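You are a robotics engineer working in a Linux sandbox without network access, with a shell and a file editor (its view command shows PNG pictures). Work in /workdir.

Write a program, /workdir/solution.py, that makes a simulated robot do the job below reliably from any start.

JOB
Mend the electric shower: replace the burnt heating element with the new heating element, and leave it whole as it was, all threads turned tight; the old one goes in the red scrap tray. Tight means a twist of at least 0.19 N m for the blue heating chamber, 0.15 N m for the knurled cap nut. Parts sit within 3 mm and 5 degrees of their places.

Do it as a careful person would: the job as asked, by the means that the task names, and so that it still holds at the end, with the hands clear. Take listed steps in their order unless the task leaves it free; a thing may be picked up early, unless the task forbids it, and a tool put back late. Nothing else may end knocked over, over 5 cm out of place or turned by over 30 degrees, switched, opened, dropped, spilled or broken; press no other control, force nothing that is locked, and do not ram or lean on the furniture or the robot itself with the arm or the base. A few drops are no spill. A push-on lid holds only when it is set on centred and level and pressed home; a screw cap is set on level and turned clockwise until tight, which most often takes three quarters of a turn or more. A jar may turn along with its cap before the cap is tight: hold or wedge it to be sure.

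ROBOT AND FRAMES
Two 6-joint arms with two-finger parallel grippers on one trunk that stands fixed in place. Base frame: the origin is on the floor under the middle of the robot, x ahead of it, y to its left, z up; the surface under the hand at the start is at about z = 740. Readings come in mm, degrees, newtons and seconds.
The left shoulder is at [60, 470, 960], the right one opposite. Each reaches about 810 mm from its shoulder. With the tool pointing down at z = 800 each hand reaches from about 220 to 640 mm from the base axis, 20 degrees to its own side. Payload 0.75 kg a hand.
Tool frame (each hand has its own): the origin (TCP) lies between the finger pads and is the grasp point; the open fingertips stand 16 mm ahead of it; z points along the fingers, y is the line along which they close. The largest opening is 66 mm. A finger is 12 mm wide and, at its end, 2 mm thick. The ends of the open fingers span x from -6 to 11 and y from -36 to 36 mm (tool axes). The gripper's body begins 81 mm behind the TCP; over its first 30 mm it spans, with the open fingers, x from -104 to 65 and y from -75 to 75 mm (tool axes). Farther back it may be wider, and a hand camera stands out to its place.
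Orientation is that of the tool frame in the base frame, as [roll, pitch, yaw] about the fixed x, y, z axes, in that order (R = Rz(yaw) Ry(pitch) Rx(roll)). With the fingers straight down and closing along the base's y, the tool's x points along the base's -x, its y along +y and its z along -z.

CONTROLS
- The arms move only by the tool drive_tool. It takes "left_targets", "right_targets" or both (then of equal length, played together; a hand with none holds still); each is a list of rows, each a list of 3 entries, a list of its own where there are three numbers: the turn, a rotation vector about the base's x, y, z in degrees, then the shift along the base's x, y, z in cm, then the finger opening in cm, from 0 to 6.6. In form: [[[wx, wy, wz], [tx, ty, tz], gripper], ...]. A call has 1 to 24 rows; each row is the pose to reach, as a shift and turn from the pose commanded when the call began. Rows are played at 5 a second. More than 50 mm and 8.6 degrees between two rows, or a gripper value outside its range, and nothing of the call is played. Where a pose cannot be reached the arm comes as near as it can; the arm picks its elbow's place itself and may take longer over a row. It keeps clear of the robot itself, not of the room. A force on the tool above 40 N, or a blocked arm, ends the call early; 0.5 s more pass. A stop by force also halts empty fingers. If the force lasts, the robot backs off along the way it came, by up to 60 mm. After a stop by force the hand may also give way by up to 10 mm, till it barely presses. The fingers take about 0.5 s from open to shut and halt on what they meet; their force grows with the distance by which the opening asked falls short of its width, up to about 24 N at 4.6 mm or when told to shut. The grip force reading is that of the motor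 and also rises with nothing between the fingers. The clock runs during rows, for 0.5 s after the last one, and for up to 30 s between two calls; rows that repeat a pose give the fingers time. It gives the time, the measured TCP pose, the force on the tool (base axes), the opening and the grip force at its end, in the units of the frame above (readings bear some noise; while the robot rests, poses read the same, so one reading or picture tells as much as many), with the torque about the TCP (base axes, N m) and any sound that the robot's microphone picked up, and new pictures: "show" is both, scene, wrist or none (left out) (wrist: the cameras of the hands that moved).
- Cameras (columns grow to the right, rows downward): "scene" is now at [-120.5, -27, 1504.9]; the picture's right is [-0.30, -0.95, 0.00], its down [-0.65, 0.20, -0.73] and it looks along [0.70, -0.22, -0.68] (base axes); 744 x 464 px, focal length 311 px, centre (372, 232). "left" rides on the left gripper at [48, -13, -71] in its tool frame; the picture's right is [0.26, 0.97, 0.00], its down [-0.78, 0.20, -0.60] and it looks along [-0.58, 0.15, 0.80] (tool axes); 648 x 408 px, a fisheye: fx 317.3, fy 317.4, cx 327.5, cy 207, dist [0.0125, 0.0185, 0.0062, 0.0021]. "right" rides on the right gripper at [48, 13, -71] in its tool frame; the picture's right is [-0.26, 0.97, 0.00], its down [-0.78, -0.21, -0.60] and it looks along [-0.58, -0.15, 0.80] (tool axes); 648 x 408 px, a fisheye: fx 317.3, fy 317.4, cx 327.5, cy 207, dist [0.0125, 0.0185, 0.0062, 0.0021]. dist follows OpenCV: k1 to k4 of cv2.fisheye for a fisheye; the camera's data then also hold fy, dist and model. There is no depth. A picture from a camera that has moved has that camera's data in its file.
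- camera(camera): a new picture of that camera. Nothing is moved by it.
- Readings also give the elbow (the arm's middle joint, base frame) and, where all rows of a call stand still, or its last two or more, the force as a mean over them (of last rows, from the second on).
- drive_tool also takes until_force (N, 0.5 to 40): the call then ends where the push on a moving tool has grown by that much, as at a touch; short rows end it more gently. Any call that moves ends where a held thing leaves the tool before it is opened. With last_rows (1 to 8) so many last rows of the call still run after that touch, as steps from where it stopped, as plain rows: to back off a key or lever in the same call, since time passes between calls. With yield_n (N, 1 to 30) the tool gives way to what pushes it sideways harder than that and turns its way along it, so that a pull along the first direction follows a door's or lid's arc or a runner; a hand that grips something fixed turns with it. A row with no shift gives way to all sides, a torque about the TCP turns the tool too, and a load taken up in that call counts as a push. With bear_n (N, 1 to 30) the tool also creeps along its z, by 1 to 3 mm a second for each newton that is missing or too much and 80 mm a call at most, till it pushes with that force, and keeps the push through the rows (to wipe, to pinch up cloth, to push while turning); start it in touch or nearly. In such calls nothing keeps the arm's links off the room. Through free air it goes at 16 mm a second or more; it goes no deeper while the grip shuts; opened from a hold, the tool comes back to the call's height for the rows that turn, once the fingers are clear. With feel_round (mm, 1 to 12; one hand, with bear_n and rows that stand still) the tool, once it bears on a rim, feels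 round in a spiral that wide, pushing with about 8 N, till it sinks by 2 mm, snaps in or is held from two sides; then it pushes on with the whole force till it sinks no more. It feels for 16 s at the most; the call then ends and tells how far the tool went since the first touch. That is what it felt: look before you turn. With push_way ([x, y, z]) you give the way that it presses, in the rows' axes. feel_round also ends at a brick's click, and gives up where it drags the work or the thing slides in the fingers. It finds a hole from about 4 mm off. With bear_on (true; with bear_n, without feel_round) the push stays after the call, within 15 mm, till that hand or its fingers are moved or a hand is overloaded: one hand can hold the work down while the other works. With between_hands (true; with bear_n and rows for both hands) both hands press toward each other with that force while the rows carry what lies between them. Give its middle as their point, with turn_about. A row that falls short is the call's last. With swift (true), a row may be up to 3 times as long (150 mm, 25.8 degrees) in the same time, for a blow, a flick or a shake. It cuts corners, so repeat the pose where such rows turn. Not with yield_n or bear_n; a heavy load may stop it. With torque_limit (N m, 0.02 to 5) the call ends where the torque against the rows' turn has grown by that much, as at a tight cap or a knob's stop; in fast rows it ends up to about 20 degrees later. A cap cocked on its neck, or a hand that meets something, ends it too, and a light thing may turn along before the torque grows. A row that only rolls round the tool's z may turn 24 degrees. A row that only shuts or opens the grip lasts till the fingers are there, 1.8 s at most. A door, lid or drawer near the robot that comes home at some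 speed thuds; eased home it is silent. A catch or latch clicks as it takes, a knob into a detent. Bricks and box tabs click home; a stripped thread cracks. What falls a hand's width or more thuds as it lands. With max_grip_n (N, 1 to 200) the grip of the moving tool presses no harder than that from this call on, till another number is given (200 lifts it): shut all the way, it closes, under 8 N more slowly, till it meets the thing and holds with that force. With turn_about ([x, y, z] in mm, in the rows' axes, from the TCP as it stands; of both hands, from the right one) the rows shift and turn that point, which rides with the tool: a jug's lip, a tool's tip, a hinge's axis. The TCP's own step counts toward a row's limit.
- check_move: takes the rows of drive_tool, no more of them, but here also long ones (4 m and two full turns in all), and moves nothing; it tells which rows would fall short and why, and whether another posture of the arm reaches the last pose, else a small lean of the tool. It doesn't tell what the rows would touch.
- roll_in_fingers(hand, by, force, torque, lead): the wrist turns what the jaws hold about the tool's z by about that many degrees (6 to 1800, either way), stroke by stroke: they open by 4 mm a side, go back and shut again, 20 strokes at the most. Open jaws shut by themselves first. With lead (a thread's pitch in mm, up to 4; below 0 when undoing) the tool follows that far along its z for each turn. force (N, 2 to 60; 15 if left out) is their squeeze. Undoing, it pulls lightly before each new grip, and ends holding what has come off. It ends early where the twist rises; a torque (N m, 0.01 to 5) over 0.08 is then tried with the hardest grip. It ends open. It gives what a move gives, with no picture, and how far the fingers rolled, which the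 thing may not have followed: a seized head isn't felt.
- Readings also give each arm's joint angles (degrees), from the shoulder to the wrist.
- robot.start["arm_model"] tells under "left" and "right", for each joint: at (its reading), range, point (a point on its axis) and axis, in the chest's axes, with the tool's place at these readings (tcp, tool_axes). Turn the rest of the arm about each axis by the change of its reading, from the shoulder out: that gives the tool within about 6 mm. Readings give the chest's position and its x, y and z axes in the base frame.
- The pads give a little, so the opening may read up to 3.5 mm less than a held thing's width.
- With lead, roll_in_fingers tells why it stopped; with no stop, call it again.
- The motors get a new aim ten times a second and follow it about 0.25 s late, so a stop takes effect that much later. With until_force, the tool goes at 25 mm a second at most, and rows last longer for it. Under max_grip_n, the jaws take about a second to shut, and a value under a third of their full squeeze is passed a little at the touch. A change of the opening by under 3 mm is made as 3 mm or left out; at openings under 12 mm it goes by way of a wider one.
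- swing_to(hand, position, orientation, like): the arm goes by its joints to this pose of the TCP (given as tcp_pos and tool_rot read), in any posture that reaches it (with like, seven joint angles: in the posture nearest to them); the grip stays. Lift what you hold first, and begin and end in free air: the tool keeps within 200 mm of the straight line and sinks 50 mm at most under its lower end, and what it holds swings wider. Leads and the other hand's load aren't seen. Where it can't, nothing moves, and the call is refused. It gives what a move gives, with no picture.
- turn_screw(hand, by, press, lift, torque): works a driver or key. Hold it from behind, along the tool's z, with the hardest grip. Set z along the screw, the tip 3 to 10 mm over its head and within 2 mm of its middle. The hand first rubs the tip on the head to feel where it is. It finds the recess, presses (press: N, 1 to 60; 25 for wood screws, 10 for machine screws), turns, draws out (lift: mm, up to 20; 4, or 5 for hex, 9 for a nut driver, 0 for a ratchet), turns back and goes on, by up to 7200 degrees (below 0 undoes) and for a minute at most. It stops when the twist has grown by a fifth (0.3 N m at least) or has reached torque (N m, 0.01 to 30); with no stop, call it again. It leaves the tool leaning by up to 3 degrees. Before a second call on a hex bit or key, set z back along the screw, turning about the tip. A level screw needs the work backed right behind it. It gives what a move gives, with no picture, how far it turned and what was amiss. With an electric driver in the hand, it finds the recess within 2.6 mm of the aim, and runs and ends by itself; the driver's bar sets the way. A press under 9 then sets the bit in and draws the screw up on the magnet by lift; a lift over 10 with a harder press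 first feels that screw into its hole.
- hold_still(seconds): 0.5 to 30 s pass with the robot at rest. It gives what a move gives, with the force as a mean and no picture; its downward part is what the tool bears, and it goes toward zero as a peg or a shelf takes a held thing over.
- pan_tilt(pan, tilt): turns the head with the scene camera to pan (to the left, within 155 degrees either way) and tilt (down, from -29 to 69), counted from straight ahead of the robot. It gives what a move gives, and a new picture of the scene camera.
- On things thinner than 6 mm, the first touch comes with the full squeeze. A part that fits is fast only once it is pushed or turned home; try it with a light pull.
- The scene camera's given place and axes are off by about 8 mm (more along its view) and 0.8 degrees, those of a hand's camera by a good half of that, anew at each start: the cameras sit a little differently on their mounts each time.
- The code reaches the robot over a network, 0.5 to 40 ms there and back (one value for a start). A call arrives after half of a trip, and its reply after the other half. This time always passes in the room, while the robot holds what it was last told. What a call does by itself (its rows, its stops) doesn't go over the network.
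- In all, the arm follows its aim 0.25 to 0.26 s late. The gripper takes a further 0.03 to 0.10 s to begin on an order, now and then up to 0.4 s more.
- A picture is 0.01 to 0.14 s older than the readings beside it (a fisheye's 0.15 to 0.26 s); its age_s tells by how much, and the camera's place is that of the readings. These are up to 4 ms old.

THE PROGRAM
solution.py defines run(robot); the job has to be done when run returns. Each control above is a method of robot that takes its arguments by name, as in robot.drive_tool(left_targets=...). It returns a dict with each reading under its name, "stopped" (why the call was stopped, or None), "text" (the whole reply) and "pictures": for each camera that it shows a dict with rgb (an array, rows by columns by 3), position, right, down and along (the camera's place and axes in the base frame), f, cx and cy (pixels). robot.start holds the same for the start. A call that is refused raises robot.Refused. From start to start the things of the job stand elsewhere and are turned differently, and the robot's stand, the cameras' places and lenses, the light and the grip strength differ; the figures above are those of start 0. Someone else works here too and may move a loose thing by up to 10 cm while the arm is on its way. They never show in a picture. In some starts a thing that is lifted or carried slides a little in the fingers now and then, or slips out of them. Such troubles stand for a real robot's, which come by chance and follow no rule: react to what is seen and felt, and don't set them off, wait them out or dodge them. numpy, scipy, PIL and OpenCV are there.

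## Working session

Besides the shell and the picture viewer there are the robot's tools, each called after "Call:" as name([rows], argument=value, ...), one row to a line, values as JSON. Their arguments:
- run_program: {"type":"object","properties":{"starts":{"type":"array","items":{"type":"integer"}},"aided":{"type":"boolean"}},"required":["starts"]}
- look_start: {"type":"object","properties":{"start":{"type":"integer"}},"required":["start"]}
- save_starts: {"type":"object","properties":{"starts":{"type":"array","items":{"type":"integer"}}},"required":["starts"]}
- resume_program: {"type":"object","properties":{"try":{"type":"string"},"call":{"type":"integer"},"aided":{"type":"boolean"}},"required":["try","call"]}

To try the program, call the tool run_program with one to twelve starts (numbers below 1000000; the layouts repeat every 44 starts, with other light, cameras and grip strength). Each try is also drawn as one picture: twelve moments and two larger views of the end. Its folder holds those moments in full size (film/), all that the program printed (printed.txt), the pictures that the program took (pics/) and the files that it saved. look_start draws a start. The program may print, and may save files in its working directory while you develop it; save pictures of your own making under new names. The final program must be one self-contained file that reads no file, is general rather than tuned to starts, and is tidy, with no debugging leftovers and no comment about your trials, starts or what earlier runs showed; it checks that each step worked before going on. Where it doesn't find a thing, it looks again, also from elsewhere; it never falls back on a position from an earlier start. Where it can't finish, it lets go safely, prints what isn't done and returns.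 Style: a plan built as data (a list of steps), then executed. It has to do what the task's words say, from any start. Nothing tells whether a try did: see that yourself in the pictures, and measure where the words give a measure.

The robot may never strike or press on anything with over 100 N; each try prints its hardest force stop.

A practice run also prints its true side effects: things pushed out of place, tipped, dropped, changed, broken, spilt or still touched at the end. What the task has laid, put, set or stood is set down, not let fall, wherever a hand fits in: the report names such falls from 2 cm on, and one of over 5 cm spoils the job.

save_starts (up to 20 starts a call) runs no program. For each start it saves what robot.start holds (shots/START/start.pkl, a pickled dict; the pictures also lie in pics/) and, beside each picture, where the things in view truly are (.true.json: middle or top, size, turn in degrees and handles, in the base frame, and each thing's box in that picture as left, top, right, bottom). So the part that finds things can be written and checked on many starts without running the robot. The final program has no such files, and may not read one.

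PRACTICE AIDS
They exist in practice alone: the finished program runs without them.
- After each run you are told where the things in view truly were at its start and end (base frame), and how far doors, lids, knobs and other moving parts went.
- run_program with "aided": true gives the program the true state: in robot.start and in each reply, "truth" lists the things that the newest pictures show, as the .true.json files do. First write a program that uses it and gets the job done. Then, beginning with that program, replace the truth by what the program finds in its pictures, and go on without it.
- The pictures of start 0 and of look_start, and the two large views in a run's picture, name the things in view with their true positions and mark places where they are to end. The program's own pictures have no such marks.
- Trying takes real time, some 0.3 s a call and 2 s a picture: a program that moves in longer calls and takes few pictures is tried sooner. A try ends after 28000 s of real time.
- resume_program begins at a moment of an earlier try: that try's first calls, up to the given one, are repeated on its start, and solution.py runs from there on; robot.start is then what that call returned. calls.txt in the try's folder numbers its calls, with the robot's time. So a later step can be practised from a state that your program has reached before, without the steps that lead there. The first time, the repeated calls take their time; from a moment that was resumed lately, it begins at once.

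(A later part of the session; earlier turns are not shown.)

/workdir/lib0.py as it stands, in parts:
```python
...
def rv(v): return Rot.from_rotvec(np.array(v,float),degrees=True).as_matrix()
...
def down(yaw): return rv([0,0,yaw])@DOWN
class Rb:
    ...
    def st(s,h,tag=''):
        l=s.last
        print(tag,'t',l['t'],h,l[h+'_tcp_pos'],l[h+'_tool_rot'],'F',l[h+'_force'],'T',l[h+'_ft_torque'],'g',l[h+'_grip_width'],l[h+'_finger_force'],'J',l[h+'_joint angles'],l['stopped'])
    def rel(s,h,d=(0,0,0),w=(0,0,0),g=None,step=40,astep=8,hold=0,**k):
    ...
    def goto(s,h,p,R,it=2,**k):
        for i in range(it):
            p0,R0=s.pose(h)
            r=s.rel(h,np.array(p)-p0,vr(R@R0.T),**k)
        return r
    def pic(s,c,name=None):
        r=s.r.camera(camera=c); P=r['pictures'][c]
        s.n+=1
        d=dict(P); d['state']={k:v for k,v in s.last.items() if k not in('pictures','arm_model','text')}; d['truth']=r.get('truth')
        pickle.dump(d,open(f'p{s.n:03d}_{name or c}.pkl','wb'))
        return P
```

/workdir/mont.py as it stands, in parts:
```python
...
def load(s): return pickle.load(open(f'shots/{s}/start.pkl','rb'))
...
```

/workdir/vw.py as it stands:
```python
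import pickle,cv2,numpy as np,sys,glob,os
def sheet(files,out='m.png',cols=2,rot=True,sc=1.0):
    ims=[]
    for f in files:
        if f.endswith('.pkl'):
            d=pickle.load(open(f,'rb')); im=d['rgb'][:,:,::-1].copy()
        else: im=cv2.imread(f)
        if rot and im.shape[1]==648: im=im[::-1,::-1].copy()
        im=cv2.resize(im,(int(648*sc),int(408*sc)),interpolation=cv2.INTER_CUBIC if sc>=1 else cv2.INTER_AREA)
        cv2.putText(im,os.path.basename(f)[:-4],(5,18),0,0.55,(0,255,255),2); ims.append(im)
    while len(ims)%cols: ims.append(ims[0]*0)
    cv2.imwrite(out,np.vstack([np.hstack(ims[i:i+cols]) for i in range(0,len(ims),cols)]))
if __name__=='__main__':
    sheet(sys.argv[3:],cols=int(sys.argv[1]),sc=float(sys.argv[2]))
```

View /workdir/m.png

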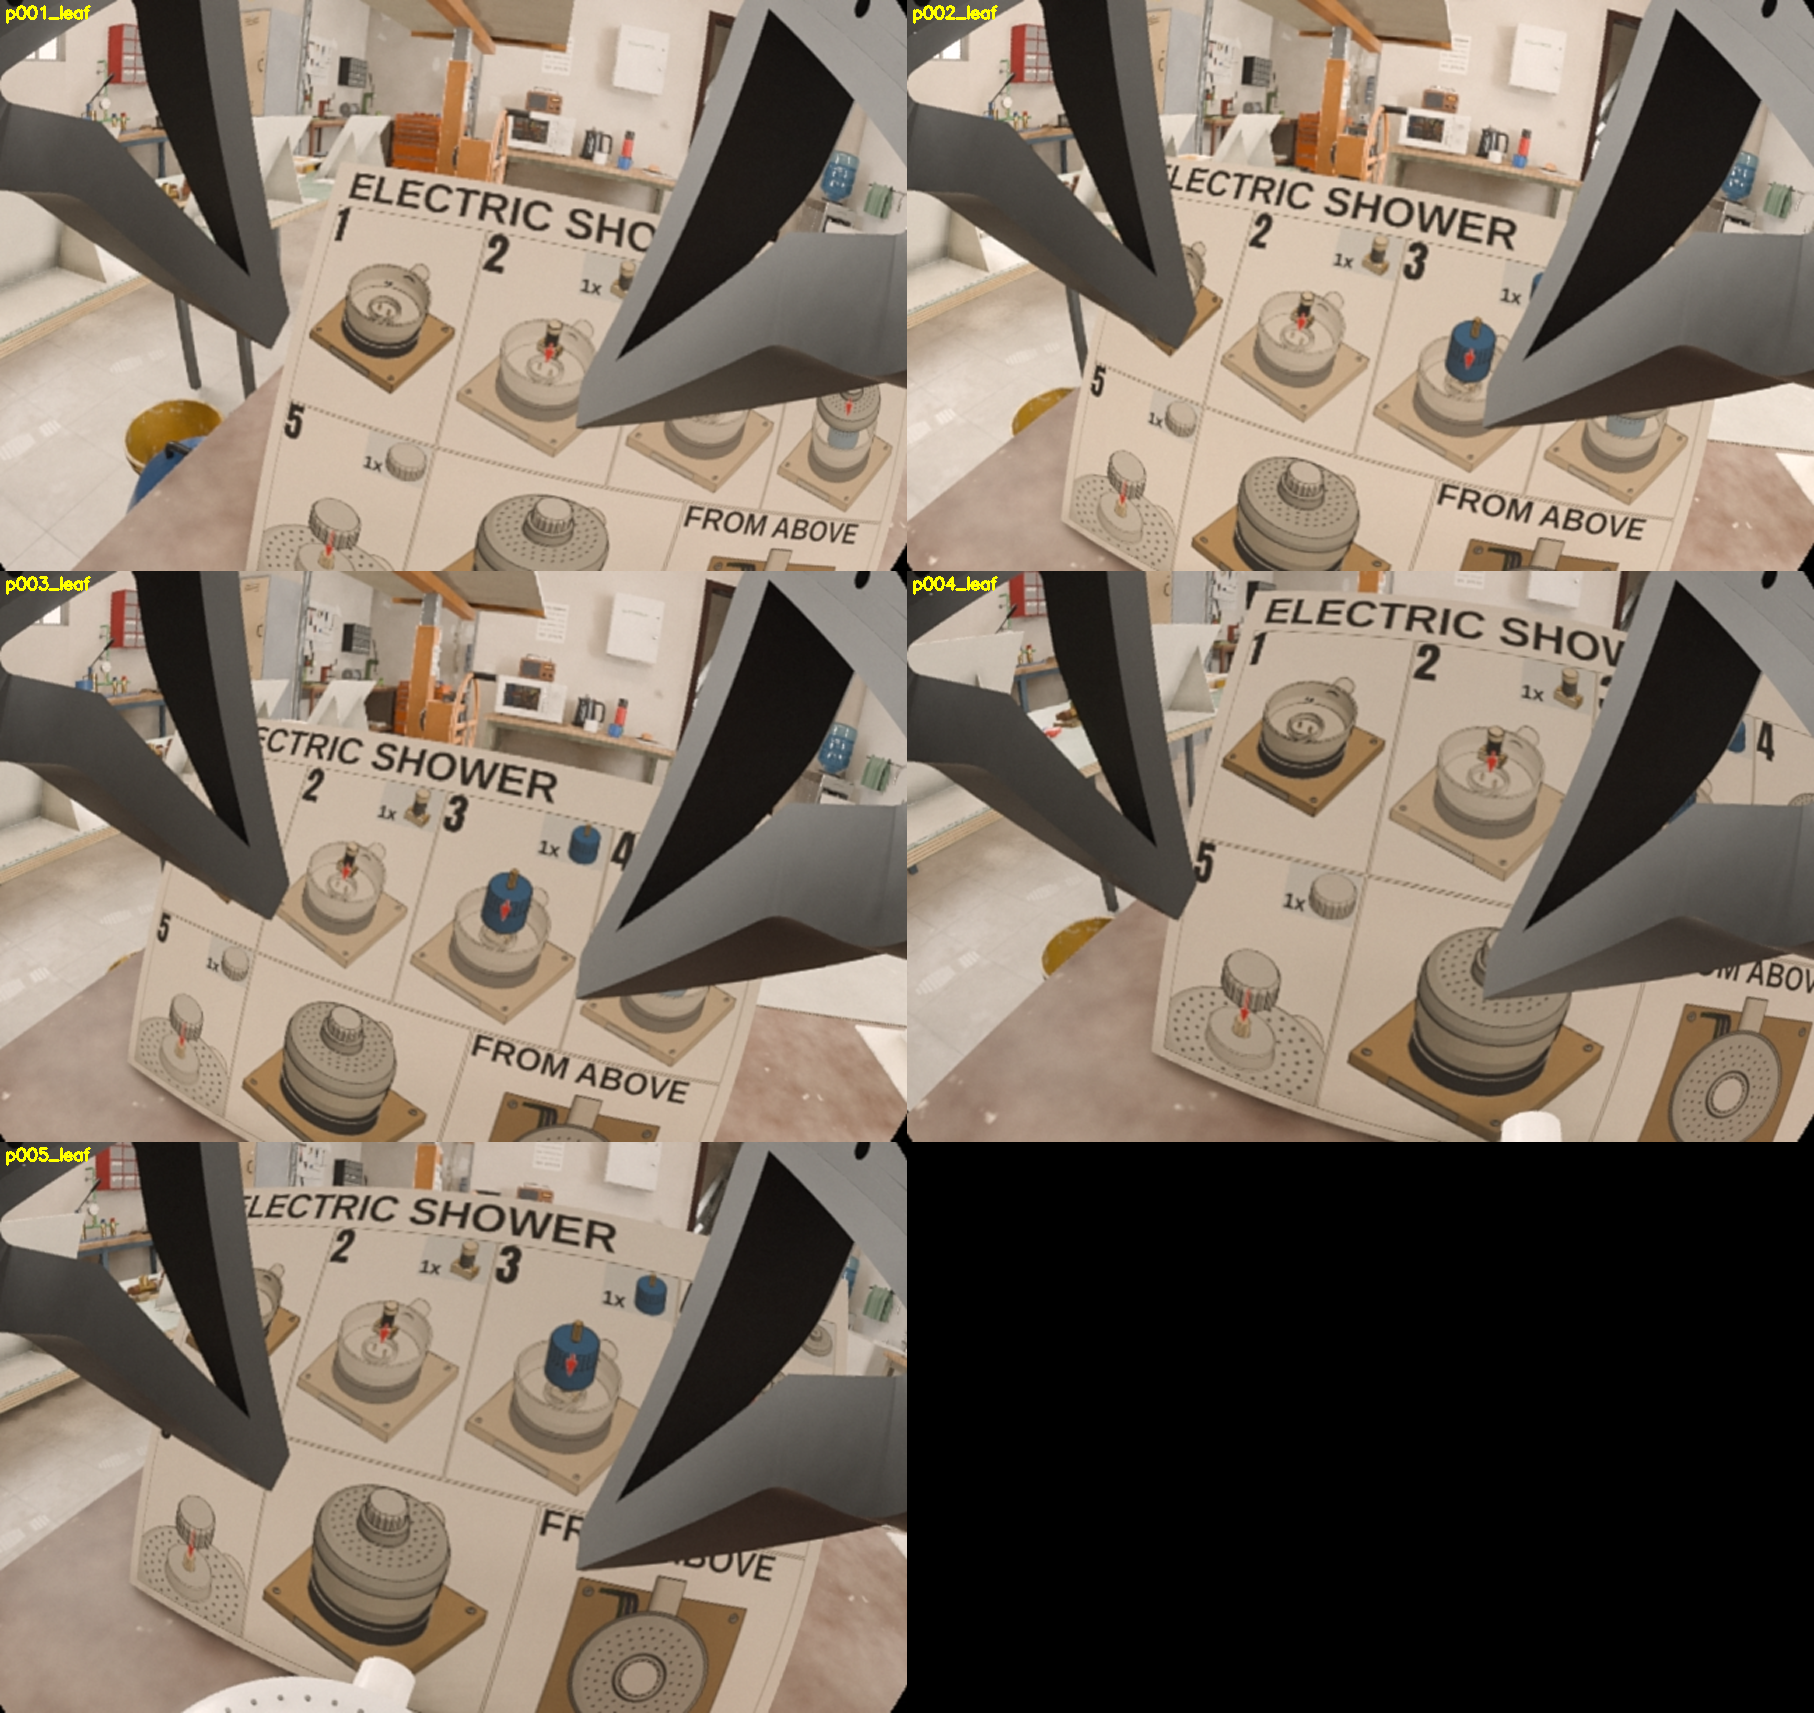

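```bash
cd /workdir; python3 vw.py 2 1.3 runs/005_start0/p00[6-9]*.pkl
```

```text
(no output)
```

View /workdir/m.png

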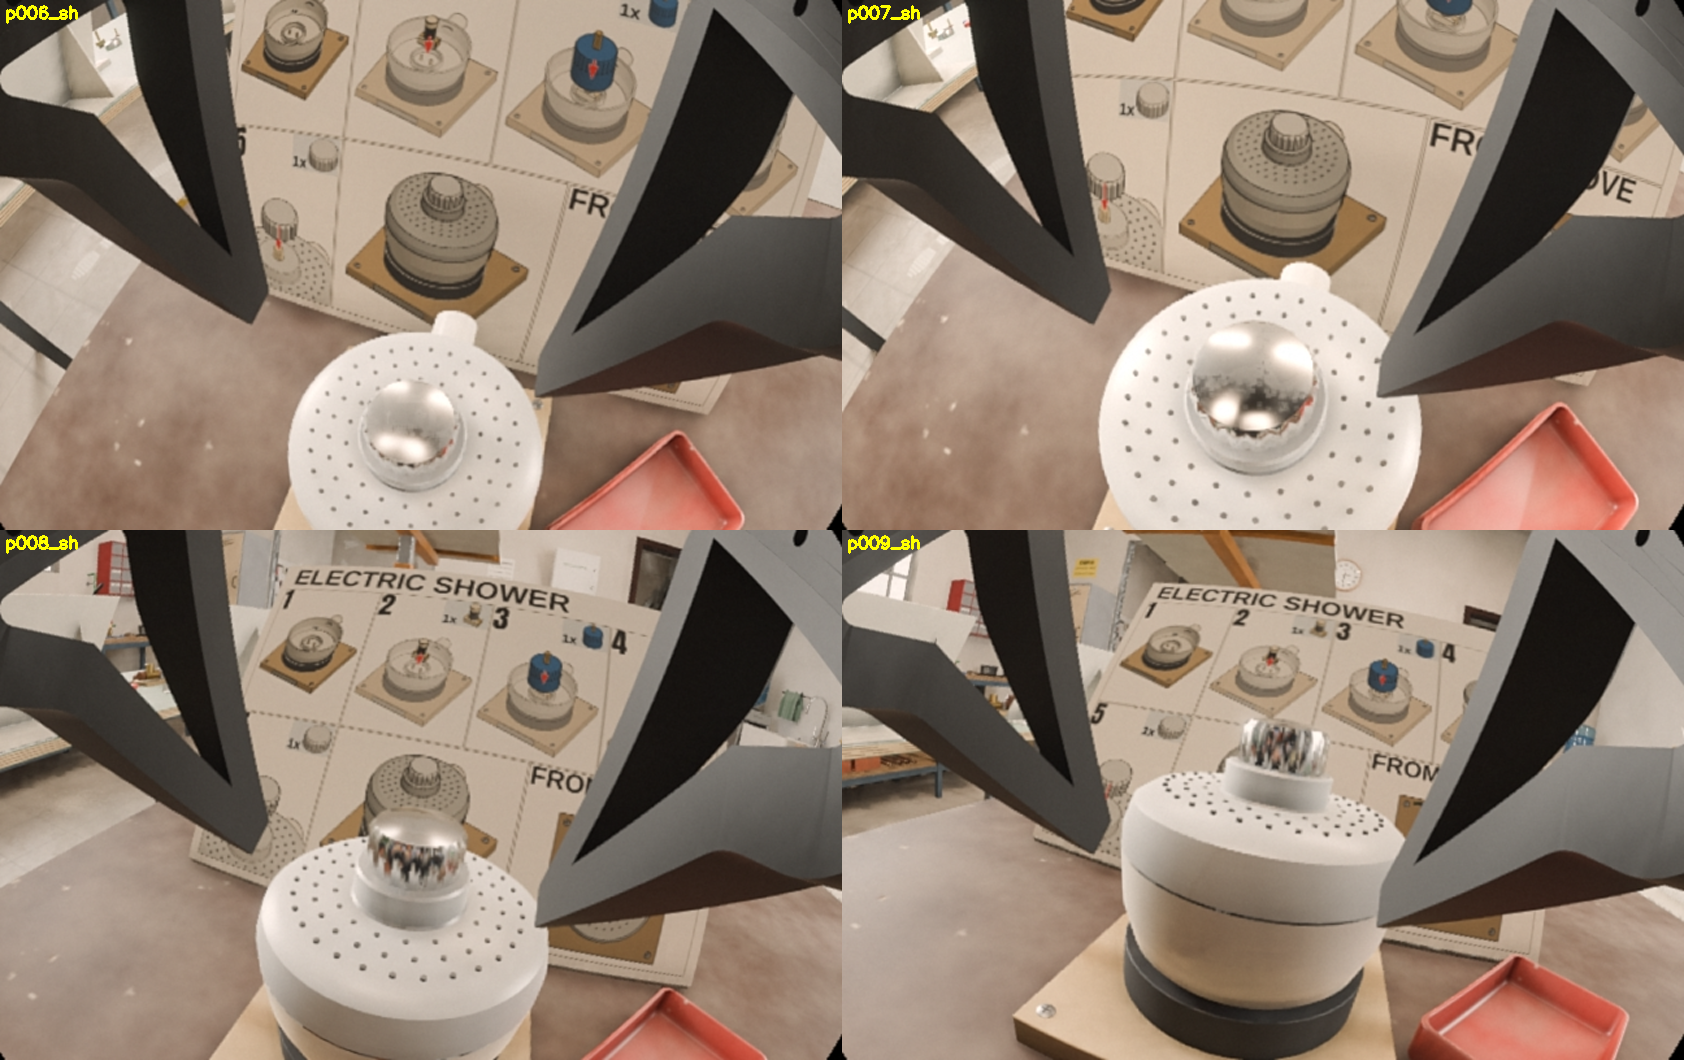

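View /workdir/runs/005_start0/film.png

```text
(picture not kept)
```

```bash
cd /workdir; cat > e2.py <<'E'
def run(robot):
    b=Rb(robot)
    h='left'
    T={t['name']:t for t in robot.start['truth']}
    c=np.array(T['knurled cap nut']['centre'])
    pickle.dump((robot.start['arm_model'],robot.start['truth']),open('model.pkl','wb'))
    az=np.degrees(np.arctan2(c[1]-470,c[0]-60))
    for yaw in (0,-45,-90,-135,-90,-45,0,45):
        r=b.goto(h,(c[0],c[1],925),down(yaw),hold=1); b.st(h); b.pic(h,'sh')
    print(r['text'])
    for d in [(0,0,0),(15,0,0),(0,0,0),(-15,0,0),(0,0,0),(0,15,0),(0,0,0),(0,-15,0),(0,0,0),(0,0,25),(0,0,0),(0,0,-20),(0,0,0)]:
        r=b.goto(h,np.array((c[0],c[1],925))+d,down(-45),it=1,hold=1); b.st(h); b.pic(h,'d')
    for w in [(15,0,0),(0,0,0),(-15,0,0),(0,0,0),(0,15,0),(0,0,0),(0,-15,0),(0,0,0)]:
        r=b.goto(h,np.array((c[0],c[1],925)),rv(w)@down(-45),it=1,hold=1); b.st(h); b.pic(h,'w')
    for g in (40,20,0,66):
        b.rel(h,g=g,hold=3); b.st(h); b.pic(h,'g')
E
cat lib0.py e2.py > solution.py
```

```text
(no output)
```

Call:
run_program(starts=[0,2], aided=true)

```text
start 0: the program ran to its end; ended at 52 s after 74 calls; force stops 0; side effects: none; picture: runs/006_start0/film.png
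truly, at the start (base frame, mm): grey spray plate middle [425.0, 45.0, 840.0], turned -90.0 degrees; new heating element middle [297.0, -214.0, 749.0], turned 53.0 degrees; knurled cap nut middle [425.0, 45.0, 868.0], turned -90.0 degrees; scrap top [417.0, -110.0, 744.0], turned 44.0 degrees; red scrap tray middle [417.0, -110.0, 752.0], turned 44.0 degrees; red grommet middle [480.0, -360.0, 749.0], turned -90.0 degrees; notched timber block middle [310.0, -400.0, 765.0], turned -86.0 degrees; punched steel stud middle [465.0, -440.0, 757.0], turned -3.0 degrees; leaflet middle [616.0, 43.0, 873.0], turned -93.0 degrees
truly, at the end (base frame, mm): grey spray plate middle [425.0, 45.0, 840.0], turned -90.0 degrees; new heating element middle [297.0, -214.0, 749.0], turned 53.0 degrees; knurled cap nut middle [425.0, 45.0, 868.0], turned -90.0 degrees; scrap top [417.0, -110.0, 744.0], turned 44.0 degrees; leaflet middle [616.0, 43.0, 873.0], turned -93.0 degrees; red scrap tray middle [417.0, -110.0, 752.0], turned 44.0 degrees; red grommet middle [480.0, -360.0, 749.0], turned -90.0 degrees; notched timber block middle [310.0, -400.0, 765.0], turned -86.0 degrees; punched steel stud middle [465.0, -440.0, 757.0], turned -3.0 degrees
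, 4.3] None
 t 34.0 left [426.1, 43.9, 950.2] [-179.9, -0.3, 135.1] F [0.4, 0.5, -0.3] T [-0.06, -0.05, -0.01] g 65.9 0.0 J [49.3, 49.0, 0.0, 33.7, 0.1, 97.6, 4.3] None
 t 34.9 left [424.9, 45.2, 924.2] [-179.9, -0.3, 134.9] F [4.6, -4.9, 1.3] T [-0.01, 0.04, 0.01] g 65.9 0.1 J [49.3, 47.3, 0.0, 41.8, 0.1, 91.2, 4.1] None
 t 35.8 left [425.1, 46.5, 904.6] [179.8, 0.3, 134.9] F [3.2, -5.0, 0.6] T [0.04, 0.04, 0.03] g 65.9 0.1 J [49.3, 46.7, 0.0, 46.8, -0.2, 86.3, 4.2] None
 t 36.7 left [425.0, 45.9, 925.4] [179.9, 0.3, 135.0] F [-1.0, 0.7, -0.7] T [-0.04, -0.03, -0.01] g 65.9 0.1 J [49.3, 46.5, 0.0, 43.1, -0.1, 90.1, 4.2] None
 t 37.8 left [424.2, 44.6, 936.7] [174.2, -5.0, 135.3] F [-2.1, 1.9, 0.1] T [-0.01, -0.03, 0.0] g 65.9 0.0 J [51.3, 59.2, 0.0, 16.9, -5.5, 109.6, 4.7] None
 t 38.8 left [425.4, 44.6, 916.0] [179.5, -0.7, 134.9] F [3.8, -4.0, -0.4] T [0.05, 0.01, 0.01] g 65.9 0.0 J [49.5, 48.3, 0.0, 41.7, -0.5, 90.9, 4.3] None
 t 40.0 left [424.7, 46.1, 923.8] [-168.9, 10.3, 136.7] F [3.6, -4.0, -0.5] T [0.04, 0.03, -0.01] g 65.9 0.1 J [45.5, 36.4, 0.0, 63.2, 11.4, 70.2, -1.8] None
 t 41.1 left [423.8, 43.6, 937.6] [-179.6, 1.2, 134.2] F [-4.3, 3.2, -1.4] T [-0.05, 0.01, -0.02] g 65.9 0.1 J [49.4, 45.8, 0.0, 42.2, 0.4, 90.8, 3.5] None
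 t 42.1 left [426.0, 45.2, 928.8] [-173.3, -6.6, 134.5] F [-0.3, 0.3, 0.0] T [-0.03, 0.0, 0.0] g 65.9 0.1 J [46.8, 61.6, 0.0, 13.8, 7.3, 110.9, 3.9] None
 t 43.2 left [423.7, 45.9, 912.2] [-179.7, -1.2, 134.7] F [3.8, -5.5, -0.6] T [0.03, 0.05, 0.01] g 65.9 0.0 J [49.3, 48.1, 0.0, 42.7, 0.3, 90.5, 3.9] None
 t 44.6 left [424.8, 43.6, 925.2] [169.3, 10.3, 133.4] F [3.0, -3.8, 0.1] T [0.03, 0.04, 0.03] g 65.9 0.2 J [53.7, 38.2, 0.0, 59.6, -12.4, 73.7, 10.6] None
 t 45.7 left [425.9, 47.4, 937.9] [179.5, 1.6, 135.9] F [-3.0, 4.3, -1.6] T [-0.03, -0.06, -0.04] g 65.9 0.0 J [49.3, 44.8, 0.0, 43.9, -0.6, 89.8, 5.2] None
 t 47.2 left [425.9, 45.8, 936.8] [179.7, 1.5, 135.9] F [0.6, -2.0, 0.8] T [0.05, 0.04, 0.04] g 39.9 0.0 J [49.3, 45.4, 0.0, 43.1, -0.4, 90.2, 5.2] None
 t 48.8 left [425.7, 46.1, 936.8] [179.7, 1.4, 135.9] F [-2.6, 2.5, -1.2] T [-0.05, -0.06, -0.01] g 19.9 0.1 J [49.3, 45.4, 0.0, 43.1, -0.4, 90.3, 5.2] None
 t 50.1 left [425.6, 46.3, 936.8] [179.7, 1.3, 135.9] F [-2.4, 3.5, -0.4] T [-0.04, 0.0, 0.04] g 0.0 19.0 J [49.3, 45.4, 0.0, 43.0, -0.4, 90.4, 5.2] None
 t 51.8 left [425.6, 46.6, 937.8] [179.7, 1.2, 135.9] F [-3.9, 4.3, -0.9] T [-0.1, -0.01, 0.02] g 65.9 0.2 J [49.3, 45.5, 0.0, 42.7, -0.4, 90.8, 5.2] None

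start 2: the program ran to its end; ended at 53 s after 74 calls; force stops 0; side effects: none; picture: runs/006_start2/film.png
truly, at the start (base frame, mm): grey spray plate middle [475.0, 195.0, 840.0], turned -90.0 degrees; new heating element middle [409.0, 80.0, 749.0], turned -47.0 degrees; knurled cap nut middle [475.0, 195.0, 868.0], turned -90.0 degrees; scrap top [391.0, -78.0, 744.0], turned -67.0 degrees; red scrap tray middle [391.0, -78.0, 752.0], turned -67.0 degrees; notched timber block middle [360.0, -250.0, 765.0], turned -86.0 degrees; red grommet middle [530.0, -210.0, 749.0], turned -90.0 degrees
truly, at the end (base frame, mm): grey spray plate middle [475.0, 195.0, 840.0], turned -90.0 degrees; new heating element middle [409.0, 80.0, 749.0], turned -47.0 degrees; knurled cap nut middle [475.0, 195.0, 868.0], turned -90.0 degrees; scrap top [391.0, -78.0, 744.0], turned -67.0 degrees; leaflet middle [702.0, 72.0, 873.0], turned -97.0 degrees; red scrap tray middle [391.0, -78.0, 752.0], turned -67.0 degrees; notched timber block middle [360.0, -250.0, 765.0], turned -86.0 degrees; red grommet middle [530.0, -210.0, 749.0], turned -90.0 degrees
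9] [179.8, -0.2, 134.9] F [1.1, -1.2, -2.2] T [-0.05, -0.07, -0.02] g 66.0 0.1 J [33.6, 29.9, 0.0, 68.3, -0.2, 82.1, -11.5] None
 t 35.3 left [476.5, 193.5, 936.8] [179.6, 1.0, 134.8] F [1.7, -1.3, 0.4] T [0.02, 0.0, 0.01] g 66.0 0.2 J [33.6, 29.9, 0.0, 70.5, -0.2, 78.6, -11.5] None
 t 36.2 left [474.3, 195.2, 912.0] [179.6, 1.0, 134.9] F [-0.1, 1.1, 0.2] T [0.06, 0.08, 0.01] g 66.0 0.0 J [33.6, 30.5, 0.0, 74.3, -0.2, 74.3, -11.4] None
 t 37.1 left [473.5, 196.4, 920.9] [-179.9, -0.5, 135.1] F [-2.2, 1.2, -0.1] T [-0.03, -0.07, -0.04] g 66.0 0.1 J [33.5, 30.8, 0.0, 72.0, 0.0, 77.7, -11.4] None
 t 38.2 left [477.0, 194.9, 924.8] [169.6, -10.4, 135.9] F [-3.1, 2.4, 0.0] T [-0.06, -0.01, -0.05] g 66.0 0.1 J [38.0, 38.2, 0.0, 59.7, -11.4, 91.4, -6.5] None
 t 39.4 left [475.9, 195.5, 913.7] [-179.9, -1.5, 135.6] F [3.9, -2.4, 0.2] T [0.07, 0.02, 0.01] g 66.0 0.1 J [33.5, 32.5, 0.0, 70.5, -0.2, 78.5, -10.9] None
 t 40.7 left [474.1, 194.9, 925.4] [-169.4, 10.5, 136.4] F [4.1, -2.1, -0.2] T [0.06, 0.03, -0.02] g 66.0 0.1 J [28.4, 25.6, 0.0, 81.1, 14.2, 66.6, -21.1] None
 t 41.8 left [474.7, 195.8, 936.0] [-179.9, 1.7, 134.3] F [-2.3, 0.9, -1.1] T [-0.05, -0.03, 0.0] g 66.0 0.0 J [33.3, 29.0, 0.0, 72.1, 0.5, 77.3, -12.5] None
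 t 43.1 left [476.2, 193.7, 924.4] [-169.7, -10.8, 134.2] F [-3.7, 2.1, -0.3] T [0.02, -0.06, 0.01] g 66.0 0.1 J [30.7, 42.0, 0.0, 52.9, 7.2, 98.1, -14.0] None
 t 44.2 left [474.7, 195.6, 913.8] [-179.2, -1.5, 134.7] F [4.0, -3.6, 0.4] T [0.06, 0.05, -0.01] g 66.0 0.0 J [33.3, 32.4, 0.0, 70.7, 0.5, 78.7, -12.1] None
 t 45.6 left [475.5, 195.5, 926.4] [169.2, 10.8, 133.6] F [3.6, -0.6, 0.2] T [0.01, 0.06, 0.02] g 66.0 0.0 J [37.0, 22.6, 0.0, 85.9, -10.3, 59.6, -4.0] None
 t 46.7 left [473.4, 193.8, 935.1] [179.3, 1.1, 135.2] F [-4.2, 2.6, -1.3] T [-0.02, -0.09, 0.0] g 66.0 0.1 J [34.0, 29.2, 0.0, 71.9, -0.5, 77.7, -10.8] None
 t 48.2 left [473.2, 193.9, 935.2] [179.3, 0.9, 135.1] F [-2.5, 1.6, -0.3] T [-0.04, -0.1, 0.0] g 40.0 0.0 J [33.9, 29.4, 0.0, 71.6, -0.5, 78.0, -10.9] None
 t 49.9 left [474.1, 193.6, 934.8] [179.4, 1.1, 135.0] F [0.1, -0.4, 0.3] T [0.07, 0.03, 0.0] g 20.0 0.0 J [33.9, 29.4, 0.0, 71.6, -0.4, 77.8, -11.1] None
 t 51.5 left [474.0, 193.6, 934.9] [179.5, 0.9, 135.0] F [-3.1, 1.7, -1.4] T [-0.03, -0.08, -0.01] g 0.0 24.0 J [33.9, 29.5, 0.0, 71.4, -0.3, 78.2, -11.2] None
 t 53.2 left [474.1, 193.6, 934.9] [179.5, 0.9, 135.3] F [-1.6, 1.1, 0.7] T [-0.01, 0.04, 0.03] g 65.8 0.0 J [33.9, 29.6, 0.0, 71.3, -0.3, 78.1, -10.8] None
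```

```bash
cd /workdir; grep -v '^ t' runs/006_start0/printed.txt | grep allow; head -8 runs/006_start0/printed.txt; python3 vw.py 3 0.9 runs/006_start0/p00[1348]*.pkl runs/006_start0/p02[0]*.pkl runs/006_start0/p032*.pkl runs/006_start2/p00[13]*.pkl runs/006_start2/p032*.pkl
```

```text
left joints allow a turn about the tool's z of: [270.0, -80.0]
 t 2.5 left [425.9, 43.3, 924.1] [-179.7, 0.2, -179.9] F [-3.2, 4.8, -1.0] T [-0.09, -0.05, -0.02] g 65.9 0.1 J [49.4, 47.3, 0.0, 41.8, 0.1, 90.6, 49.4] None
 t 5.3 left [426.3, 46.3, 915.6] [-179.9, -1.1, 134.9] F [3.9, -3.6, -0.1] T [0.04, 0.07, 0.01] g 65.9 0.0 J [49.1, 48.5, 0.0, 41.3, 0.2, 91.4, 4.0] None
 t 8.2 left [427.2, 45.2, 924.1] [180.0, 0.3, 89.8] F [4.3, -5.0, 1.2] T [0.07, 0.03, -0.01] g 65.9 0.0 J [49.1, 47.3, 0.0, 42.0, 0.2, 90.6, -41.1] None
 t 11.0 left [426.8, 47.0, 927.0] [-179.8, 0.1, 44.9] F [0.4, 0.1, -1.3] T [0.0, 0.07, 0.05] g 65.9 0.1 J [49.0, 47.2, 0.0, 41.6, 0.1, 91.4, -86.1] None
 t 13.8 left [423.8, 44.1, 920.5] [180.0, -0.3, 90.1] F [1.3, -2.2, 0.7] T [0.05, 0.04, 0.0] g 65.9 0.1 J [49.6, 47.4, 0.0, 42.5, -0.2, 90.4, -40.3] None
 t 16.7 left [424.3, 43.9, 924.1] [179.8, -0.1, 135.1] F [2.7, -2.7, 0.5] T [0.05, 0.03, -0.01] g 65.9 0.1 J [49.6, 47.3, 0.0, 41.8, -0.2, 91.0, 4.6] None
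 t 19.5 left [423.6, 44.0, 924.2] [179.7, -0.2, -179.8] F [2.0, -3.6, 1.5] T [0.12, 0.01, 0.0] g 65.9 0.1 J [49.5, 47.4, 0.0, 41.7, 0.0, 91.2, 49.7] None
 t 22.4 left [424.2, 45.2, 924.2] [179.6, 0.4, -134.6] F [-0.9, 1.3, -1.0] T [0.0, -0.02, 0.0] g 65.9 0.1 J [49.5, 47.3, 0.0, 41.8, -0.3, 91.3, 94.9] None
```

View /workdir/m.png

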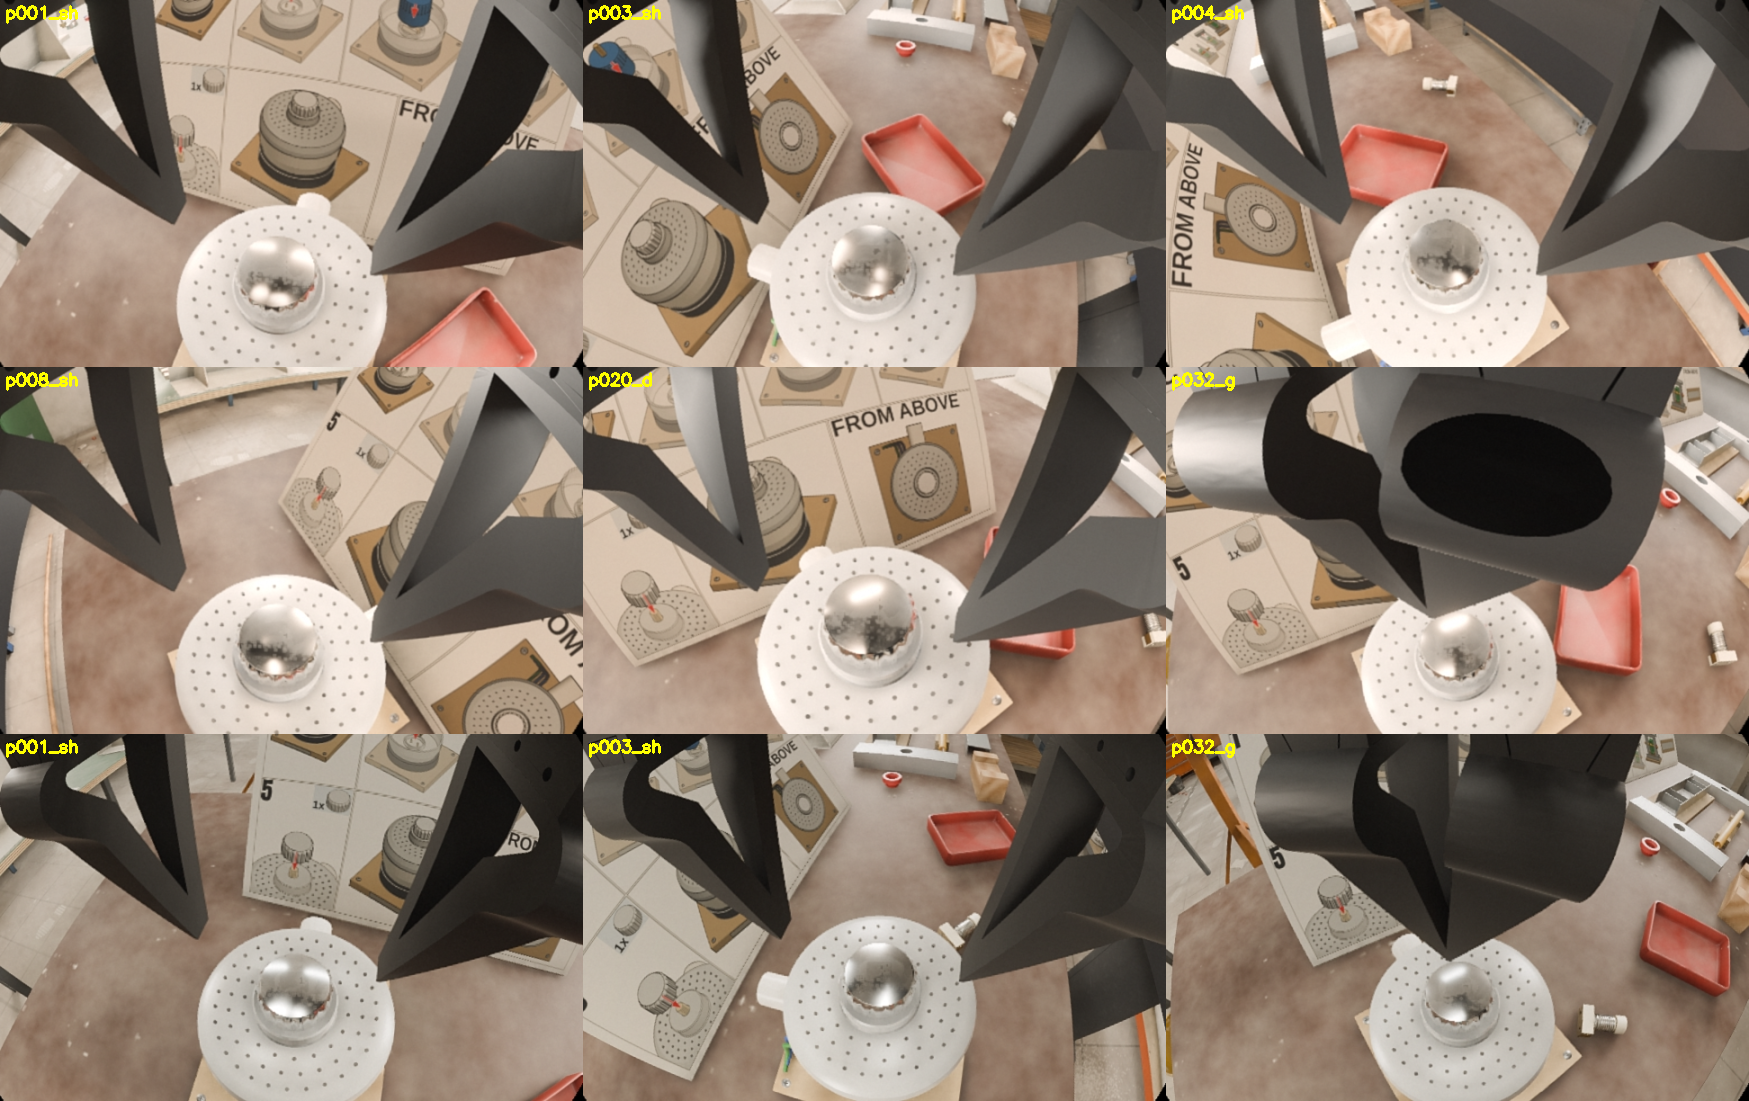

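```bash
cd /workdir; cat > geo.py <<'E'
import numpy as np, cv2, pickle, glob
from scipy.spatial.transform import Rotation as Rot
from scipy.optimize import least_squares
from scipy import ndimage as ndi
np.set_printoptions(precision=2,suppress=True,linewidth=200)
def rpy(a): return Rot.from_euler('xyz',a,degrees=True).as_matrix()
def rv(v): return Rot.from_rotvec(np.array(v,float),degrees=True).as_matrix()
def vr(R): return Rot.from_matrix(R).as_rotvec(degrees=True)
def T4(R,p):
    T=np.eye(4);T[:3,:3]=R;T[:3,3]=p;return T
def X6(x): return T4(rv(x[3:6]),x[:3])
def x6(T): return np.r_[T[:3,3],vr(T[:3,:3])]
inv=np.linalg.inv
def camT(P):
    R=np.c_[P['right'],P['down'],P['along']]; u,s,v=np.linalg.svd(R); return T4(u@v,P['position'])
def toolT(st,h): return T4(rpy(st[h+'_tool_rot']),st[h+'_tcp_pos'])
def proj(P,T,X):
    X=np.asarray(X,float); c=(X-T[:3,3])@T[:3,:3]
    if 'dist' not in P: return c[...,:2]/c[...,2:]*P['f']+[P['cx'],P['cy']]
    r=np.hypot(c[...,0],c[...,1])+1e-12; t=np.arctan2(r,c[...,2]); k=P['dist']; t2=t*t
    d=t*(1+t2*(k[0]+t2*(k[1]+t2*(k[2]+t2*k[3]))))/r
    return np.stack([c[...,0]*d*P['f']+P['cx'],c[...,1]*d*P['fy']+P['cy']],-1)
def rays(P,T,uv):
    uv=np.asarray(uv,float)
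    x=(uv[...,0]-P['cx'])/P['f'];y=(uv[...,1]-P['cy'])/P.get('fy',P['f'])
    if 'dist' not in P: c=np.stack([x,y,np.ones_like(x)],-1); c/=np.linalg.norm(c,axis=-1,keepdims=True)
    else:
        d=np.hypot(x,y)+1e-12; t=d.copy(); k=P['dist']
        for i in range(8):
            t2=t*t; t=t-(t*(1+t2*(k[0]+t2*(k[1]+t2*(k[2]+t2*k[3]))))-d)/(1+t2*(3*k[0]+t2*(5*k[1]+t2*(7*k[2]+t2*9*k[3]))))
        c=np.stack([x/d*np.sin(t),y/d*np.sin(t),np.cos(t)],-1)
    return c@T[:3,:3].T
def onz(P,T,uv,z):
    r=rays(P,T,uv); return T[:3,3]+r*((z-T[2,3])/r[...,2:])
def ortho(P,T,c,z,half,res):
    g=np.arange(-half,half+1e-6,res); X=np.stack([c[0]+g[None,:]*0-g[:,None],c[1]-g[None,:]+0*g[:,None],np.full((len(g),)*2,float(z))],-1)
    uv=proj(P,T,X).astype(np.float32)
    return cv2.remap(P['rgb'],uv[...,0],uv[...,1],cv2.INTER_CUBIC)
def ld(f): return pickle.load(open(f,'rb'))
def holes(rgb):
    g=cv2.GaussianBlur(rgb.astype(np.float32).mean(2),(0,0),0.8)
    bg=cv2.morphologyEx(g,cv2.MORPH_CLOSE,cv2.getStructuringElement(cv2.MORPH_ELLIPSE,(11,11)))
    d=(bg-g)/np.maximum(bg,30)
    lab,n=ndi.label(d>0.09); out=[]
    for i,sl in enumerate(ndi.find_objects(lab)):
        m=lab[sl]==i+1; hh,w=m.shape
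        if max(hh,w)>11 or m.sum()<4 or m.sum()<0.5*hh*w: continue
        v=d[sl]*m
        if v.max()<0.17 or bg[sl].mean()<110: continue
        v=np.maximum(v-0.09,0)
        cy,cx=ndi.center_of_mass(v); out.append((sl[1].start+cx,sl[0].start+cy))
    return np.array(out).reshape(-1,2)
E
cat > a1.py <<'E'
from geo import *
ims=[]
for f in ['runs/006_start0/p001_sh.pkl','runs/006_start0/p003_sh.pkl','runs/006_start2/p003_sh.pkl','runs/006_start2/p018_d.pkl']:
    P=ld(f);T=camT(P); c=(425,45) if 'start0' in f else (475,195)
    print(x6(inv(toolT(P['state'],'left'))@T),P['f'],P['fy'],P['cx'],P['cy'],P['dist'])
    o=ortho(P,T,c,846,80,0.25)[:,:,::-1].copy()
    H=onz(P,T,holes(P['rgb']),846)
    for p in H: cv2.circle(o,(int((c[1]-p[1]+80)*4),int((c[0]-p[0]+80)*4)),6,(0,0,255),1)
    ims.append(o)
cv2.imwrite('m.png',np.vstack([np.hstack(ims[:2]),np.hstack(ims[2:])]))
E
python3 a1.py; python3 - <<'E'
import sys; sys.path.insert(0,'/workdir')
from geo import *
for s in range(0,44,3):
    d=ld(f'/workdir/shots/{s}/start.pkl')
    for h in ('left','right'):
        P=d['pictures'][h]; print(s,h,x6(inv(toolT(d,h))@camT(P)),P['f'],P['cx'],P['cy'],P['rgb'].shape)
E
```

```text
[ 47.47 -12.49 -71.   -31.12 -23.83  72.46] 317.3 317.4 327.5 207.0 [0.01 0.02 0.01 0.  ]
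[ 48.49 -12.07 -70.75 -31.08 -24.05  72.37] 317.3 317.4 327.5 207.0 [0.01 0.02 0.01 0.  ]
[ 47.77 -12.84 -70.91 -31.13 -23.93  72.41] 317.3 317.4 327.5 207.0 [0.01 0.02 0.01 0.  ]
[ 48.02 -13.7  -70.88 -31.15 -23.9   72.52] 317.3 317.4 327.5 207.0 [0.01 0.02 0.01 0.  ]
0 left [ 47.49 -12.58 -70.79 -31.11 -23.87  72.47] 317.3 327.5 207.0 (408, 648, 3)
0 right [ 48.29  12.2  -70.06 -25.62 -33.31 100.8 ] 317.3 327.5 207.0 (408, 648, 3)
3 left [ 48.44 -13.02 -70.88 -31.15 -24.04  72.48] 317.3 327.5 207.0 (408, 648, 3)
3 right [ 48.11  13.65 -69.99 -25.65 -33.37 100.86] 317.3 327.5 207.0 (408, 648, 3)
6 left [ 47.34 -12.51 -70.7  -31.25 -23.86  72.4 ] 317.3 327.5 207.0 (408, 648, 3)
6 right [ 48.02  11.91 -70.06 -25.78 -33.25 100.73] 317.3 327.5 207.0 (408, 648, 3)
9 left [ 48.37 -12.08 -70.56 -31.12 -23.97  72.45] 317.3 327.5 207.0 (408, 648, 3)
9 right [ 47.67  12.73 -70.12 -25.64 -33.4  100.82] 317.3 327.5 207.0 (408, 648, 3)
12 left [ 48.5  -13.1  -71.06 -31.16 -24.    72.4 ] 317.3 327.5 207.0 (408, 648, 3)
12 right [ 48.56  13.59 -70.18 -25.65 -33.43 100.71] 317.3 327.5 207.0 (408, 648, 3)
15 left [ 48.62 -12.73 -70.85 -31.15 -23.97  72.36] 317.3 327.5 207.0 (408, 648, 3)
15 right [ 47.98  13.19 -69.89 -25.74 -33.35 100.73] 317.3 327.5 207.0 (408, 648, 3)
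18 left [ 48.02 -13.65 -70.64 -31.16 -23.97  72.44] 317.3 327.5 207.0 (408, 648, 3)
18 right [ 48.69  12.79 -69.98 -25.67 -33.34 100.77] 317.3 327.5 207.0 (408, 648, 3)
21 left [ 47.9  -12.28 -70.88 -31.17 -24.05  72.37] 317.3 327.5 207.0 (408, 648, 3)
21 right [ 47.87  12.19 -70.26 -25.73 -33.39 100.74] 317.3 327.5 207.0 (408, 648, 3)
24 left [ 48.2  -13.02 -71.14 -31.2  -23.92  72.45] 317.3 327.5 207.0 (408, 648, 3)
24 right [ 47.87  13.1  -70.26 -25.78 -33.34 100.87] 317.3 327.5 207.0 (408, 648, 3)
27 left [ 48.07 -13.49 -70.86 -31.17 -23.94  72.42] 317.3 327.5 207.0 (408, 648, 3)
27 right [ 48.44  12.89 -70.15 -25.69 -33.31 100.74] 317.3 327.5 207.0 (408, 648, 3)
30 left [ 48.3  -12.25 -70.71 -31.1  -23.96  72.39] 317.3 327.5 207.0 (408, 648, 3)
30 right [ 47.59  12.81 -70.27 -25.59 -33.37 100.73] 317.3 327.5 207.0 (408, 648, 3)
33 left [ 47.42 -12.69 -70.8  -31.08 -24.05  72.52] 317.3 327.5 207.0 (408, 648, 3)
33 right [ 48.04  12.18 -69.76 -25.7  -33.51 100.89] 317.3 327.5 207.0 (408, 648, 3)
36 left [ 48.15 -12.9  -70.73 -31.19 -23.95  72.37] 317.3 327.5 207.0 (408, 648, 3)
36 right [ 48.46  13.29 -69.97 -25.74 -33.26 100.73] 317.3 327.5 207.0 (408, 648, 3)
39 left [ 48.65 -12.58 -70.84 -31.19 -23.91  72.47] 317.3 327.5 207.0 (408, 648, 3)
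39 right [ 47.34  13.09 -70.15 -25.66 -33.31 100.84] 317.3 327.5 207.0 (408, 648, 3)
42 left [ 47.42 -12.44 -71.04 -31.1  -24.2   72.44] 317.3 327.5 207.0 (408, 648, 3)
42 right [ 47.87  12.09 -69.96 -25.67 -33.58 100.73] 317.3 327.5 207.0 (408, 648, 3)
```

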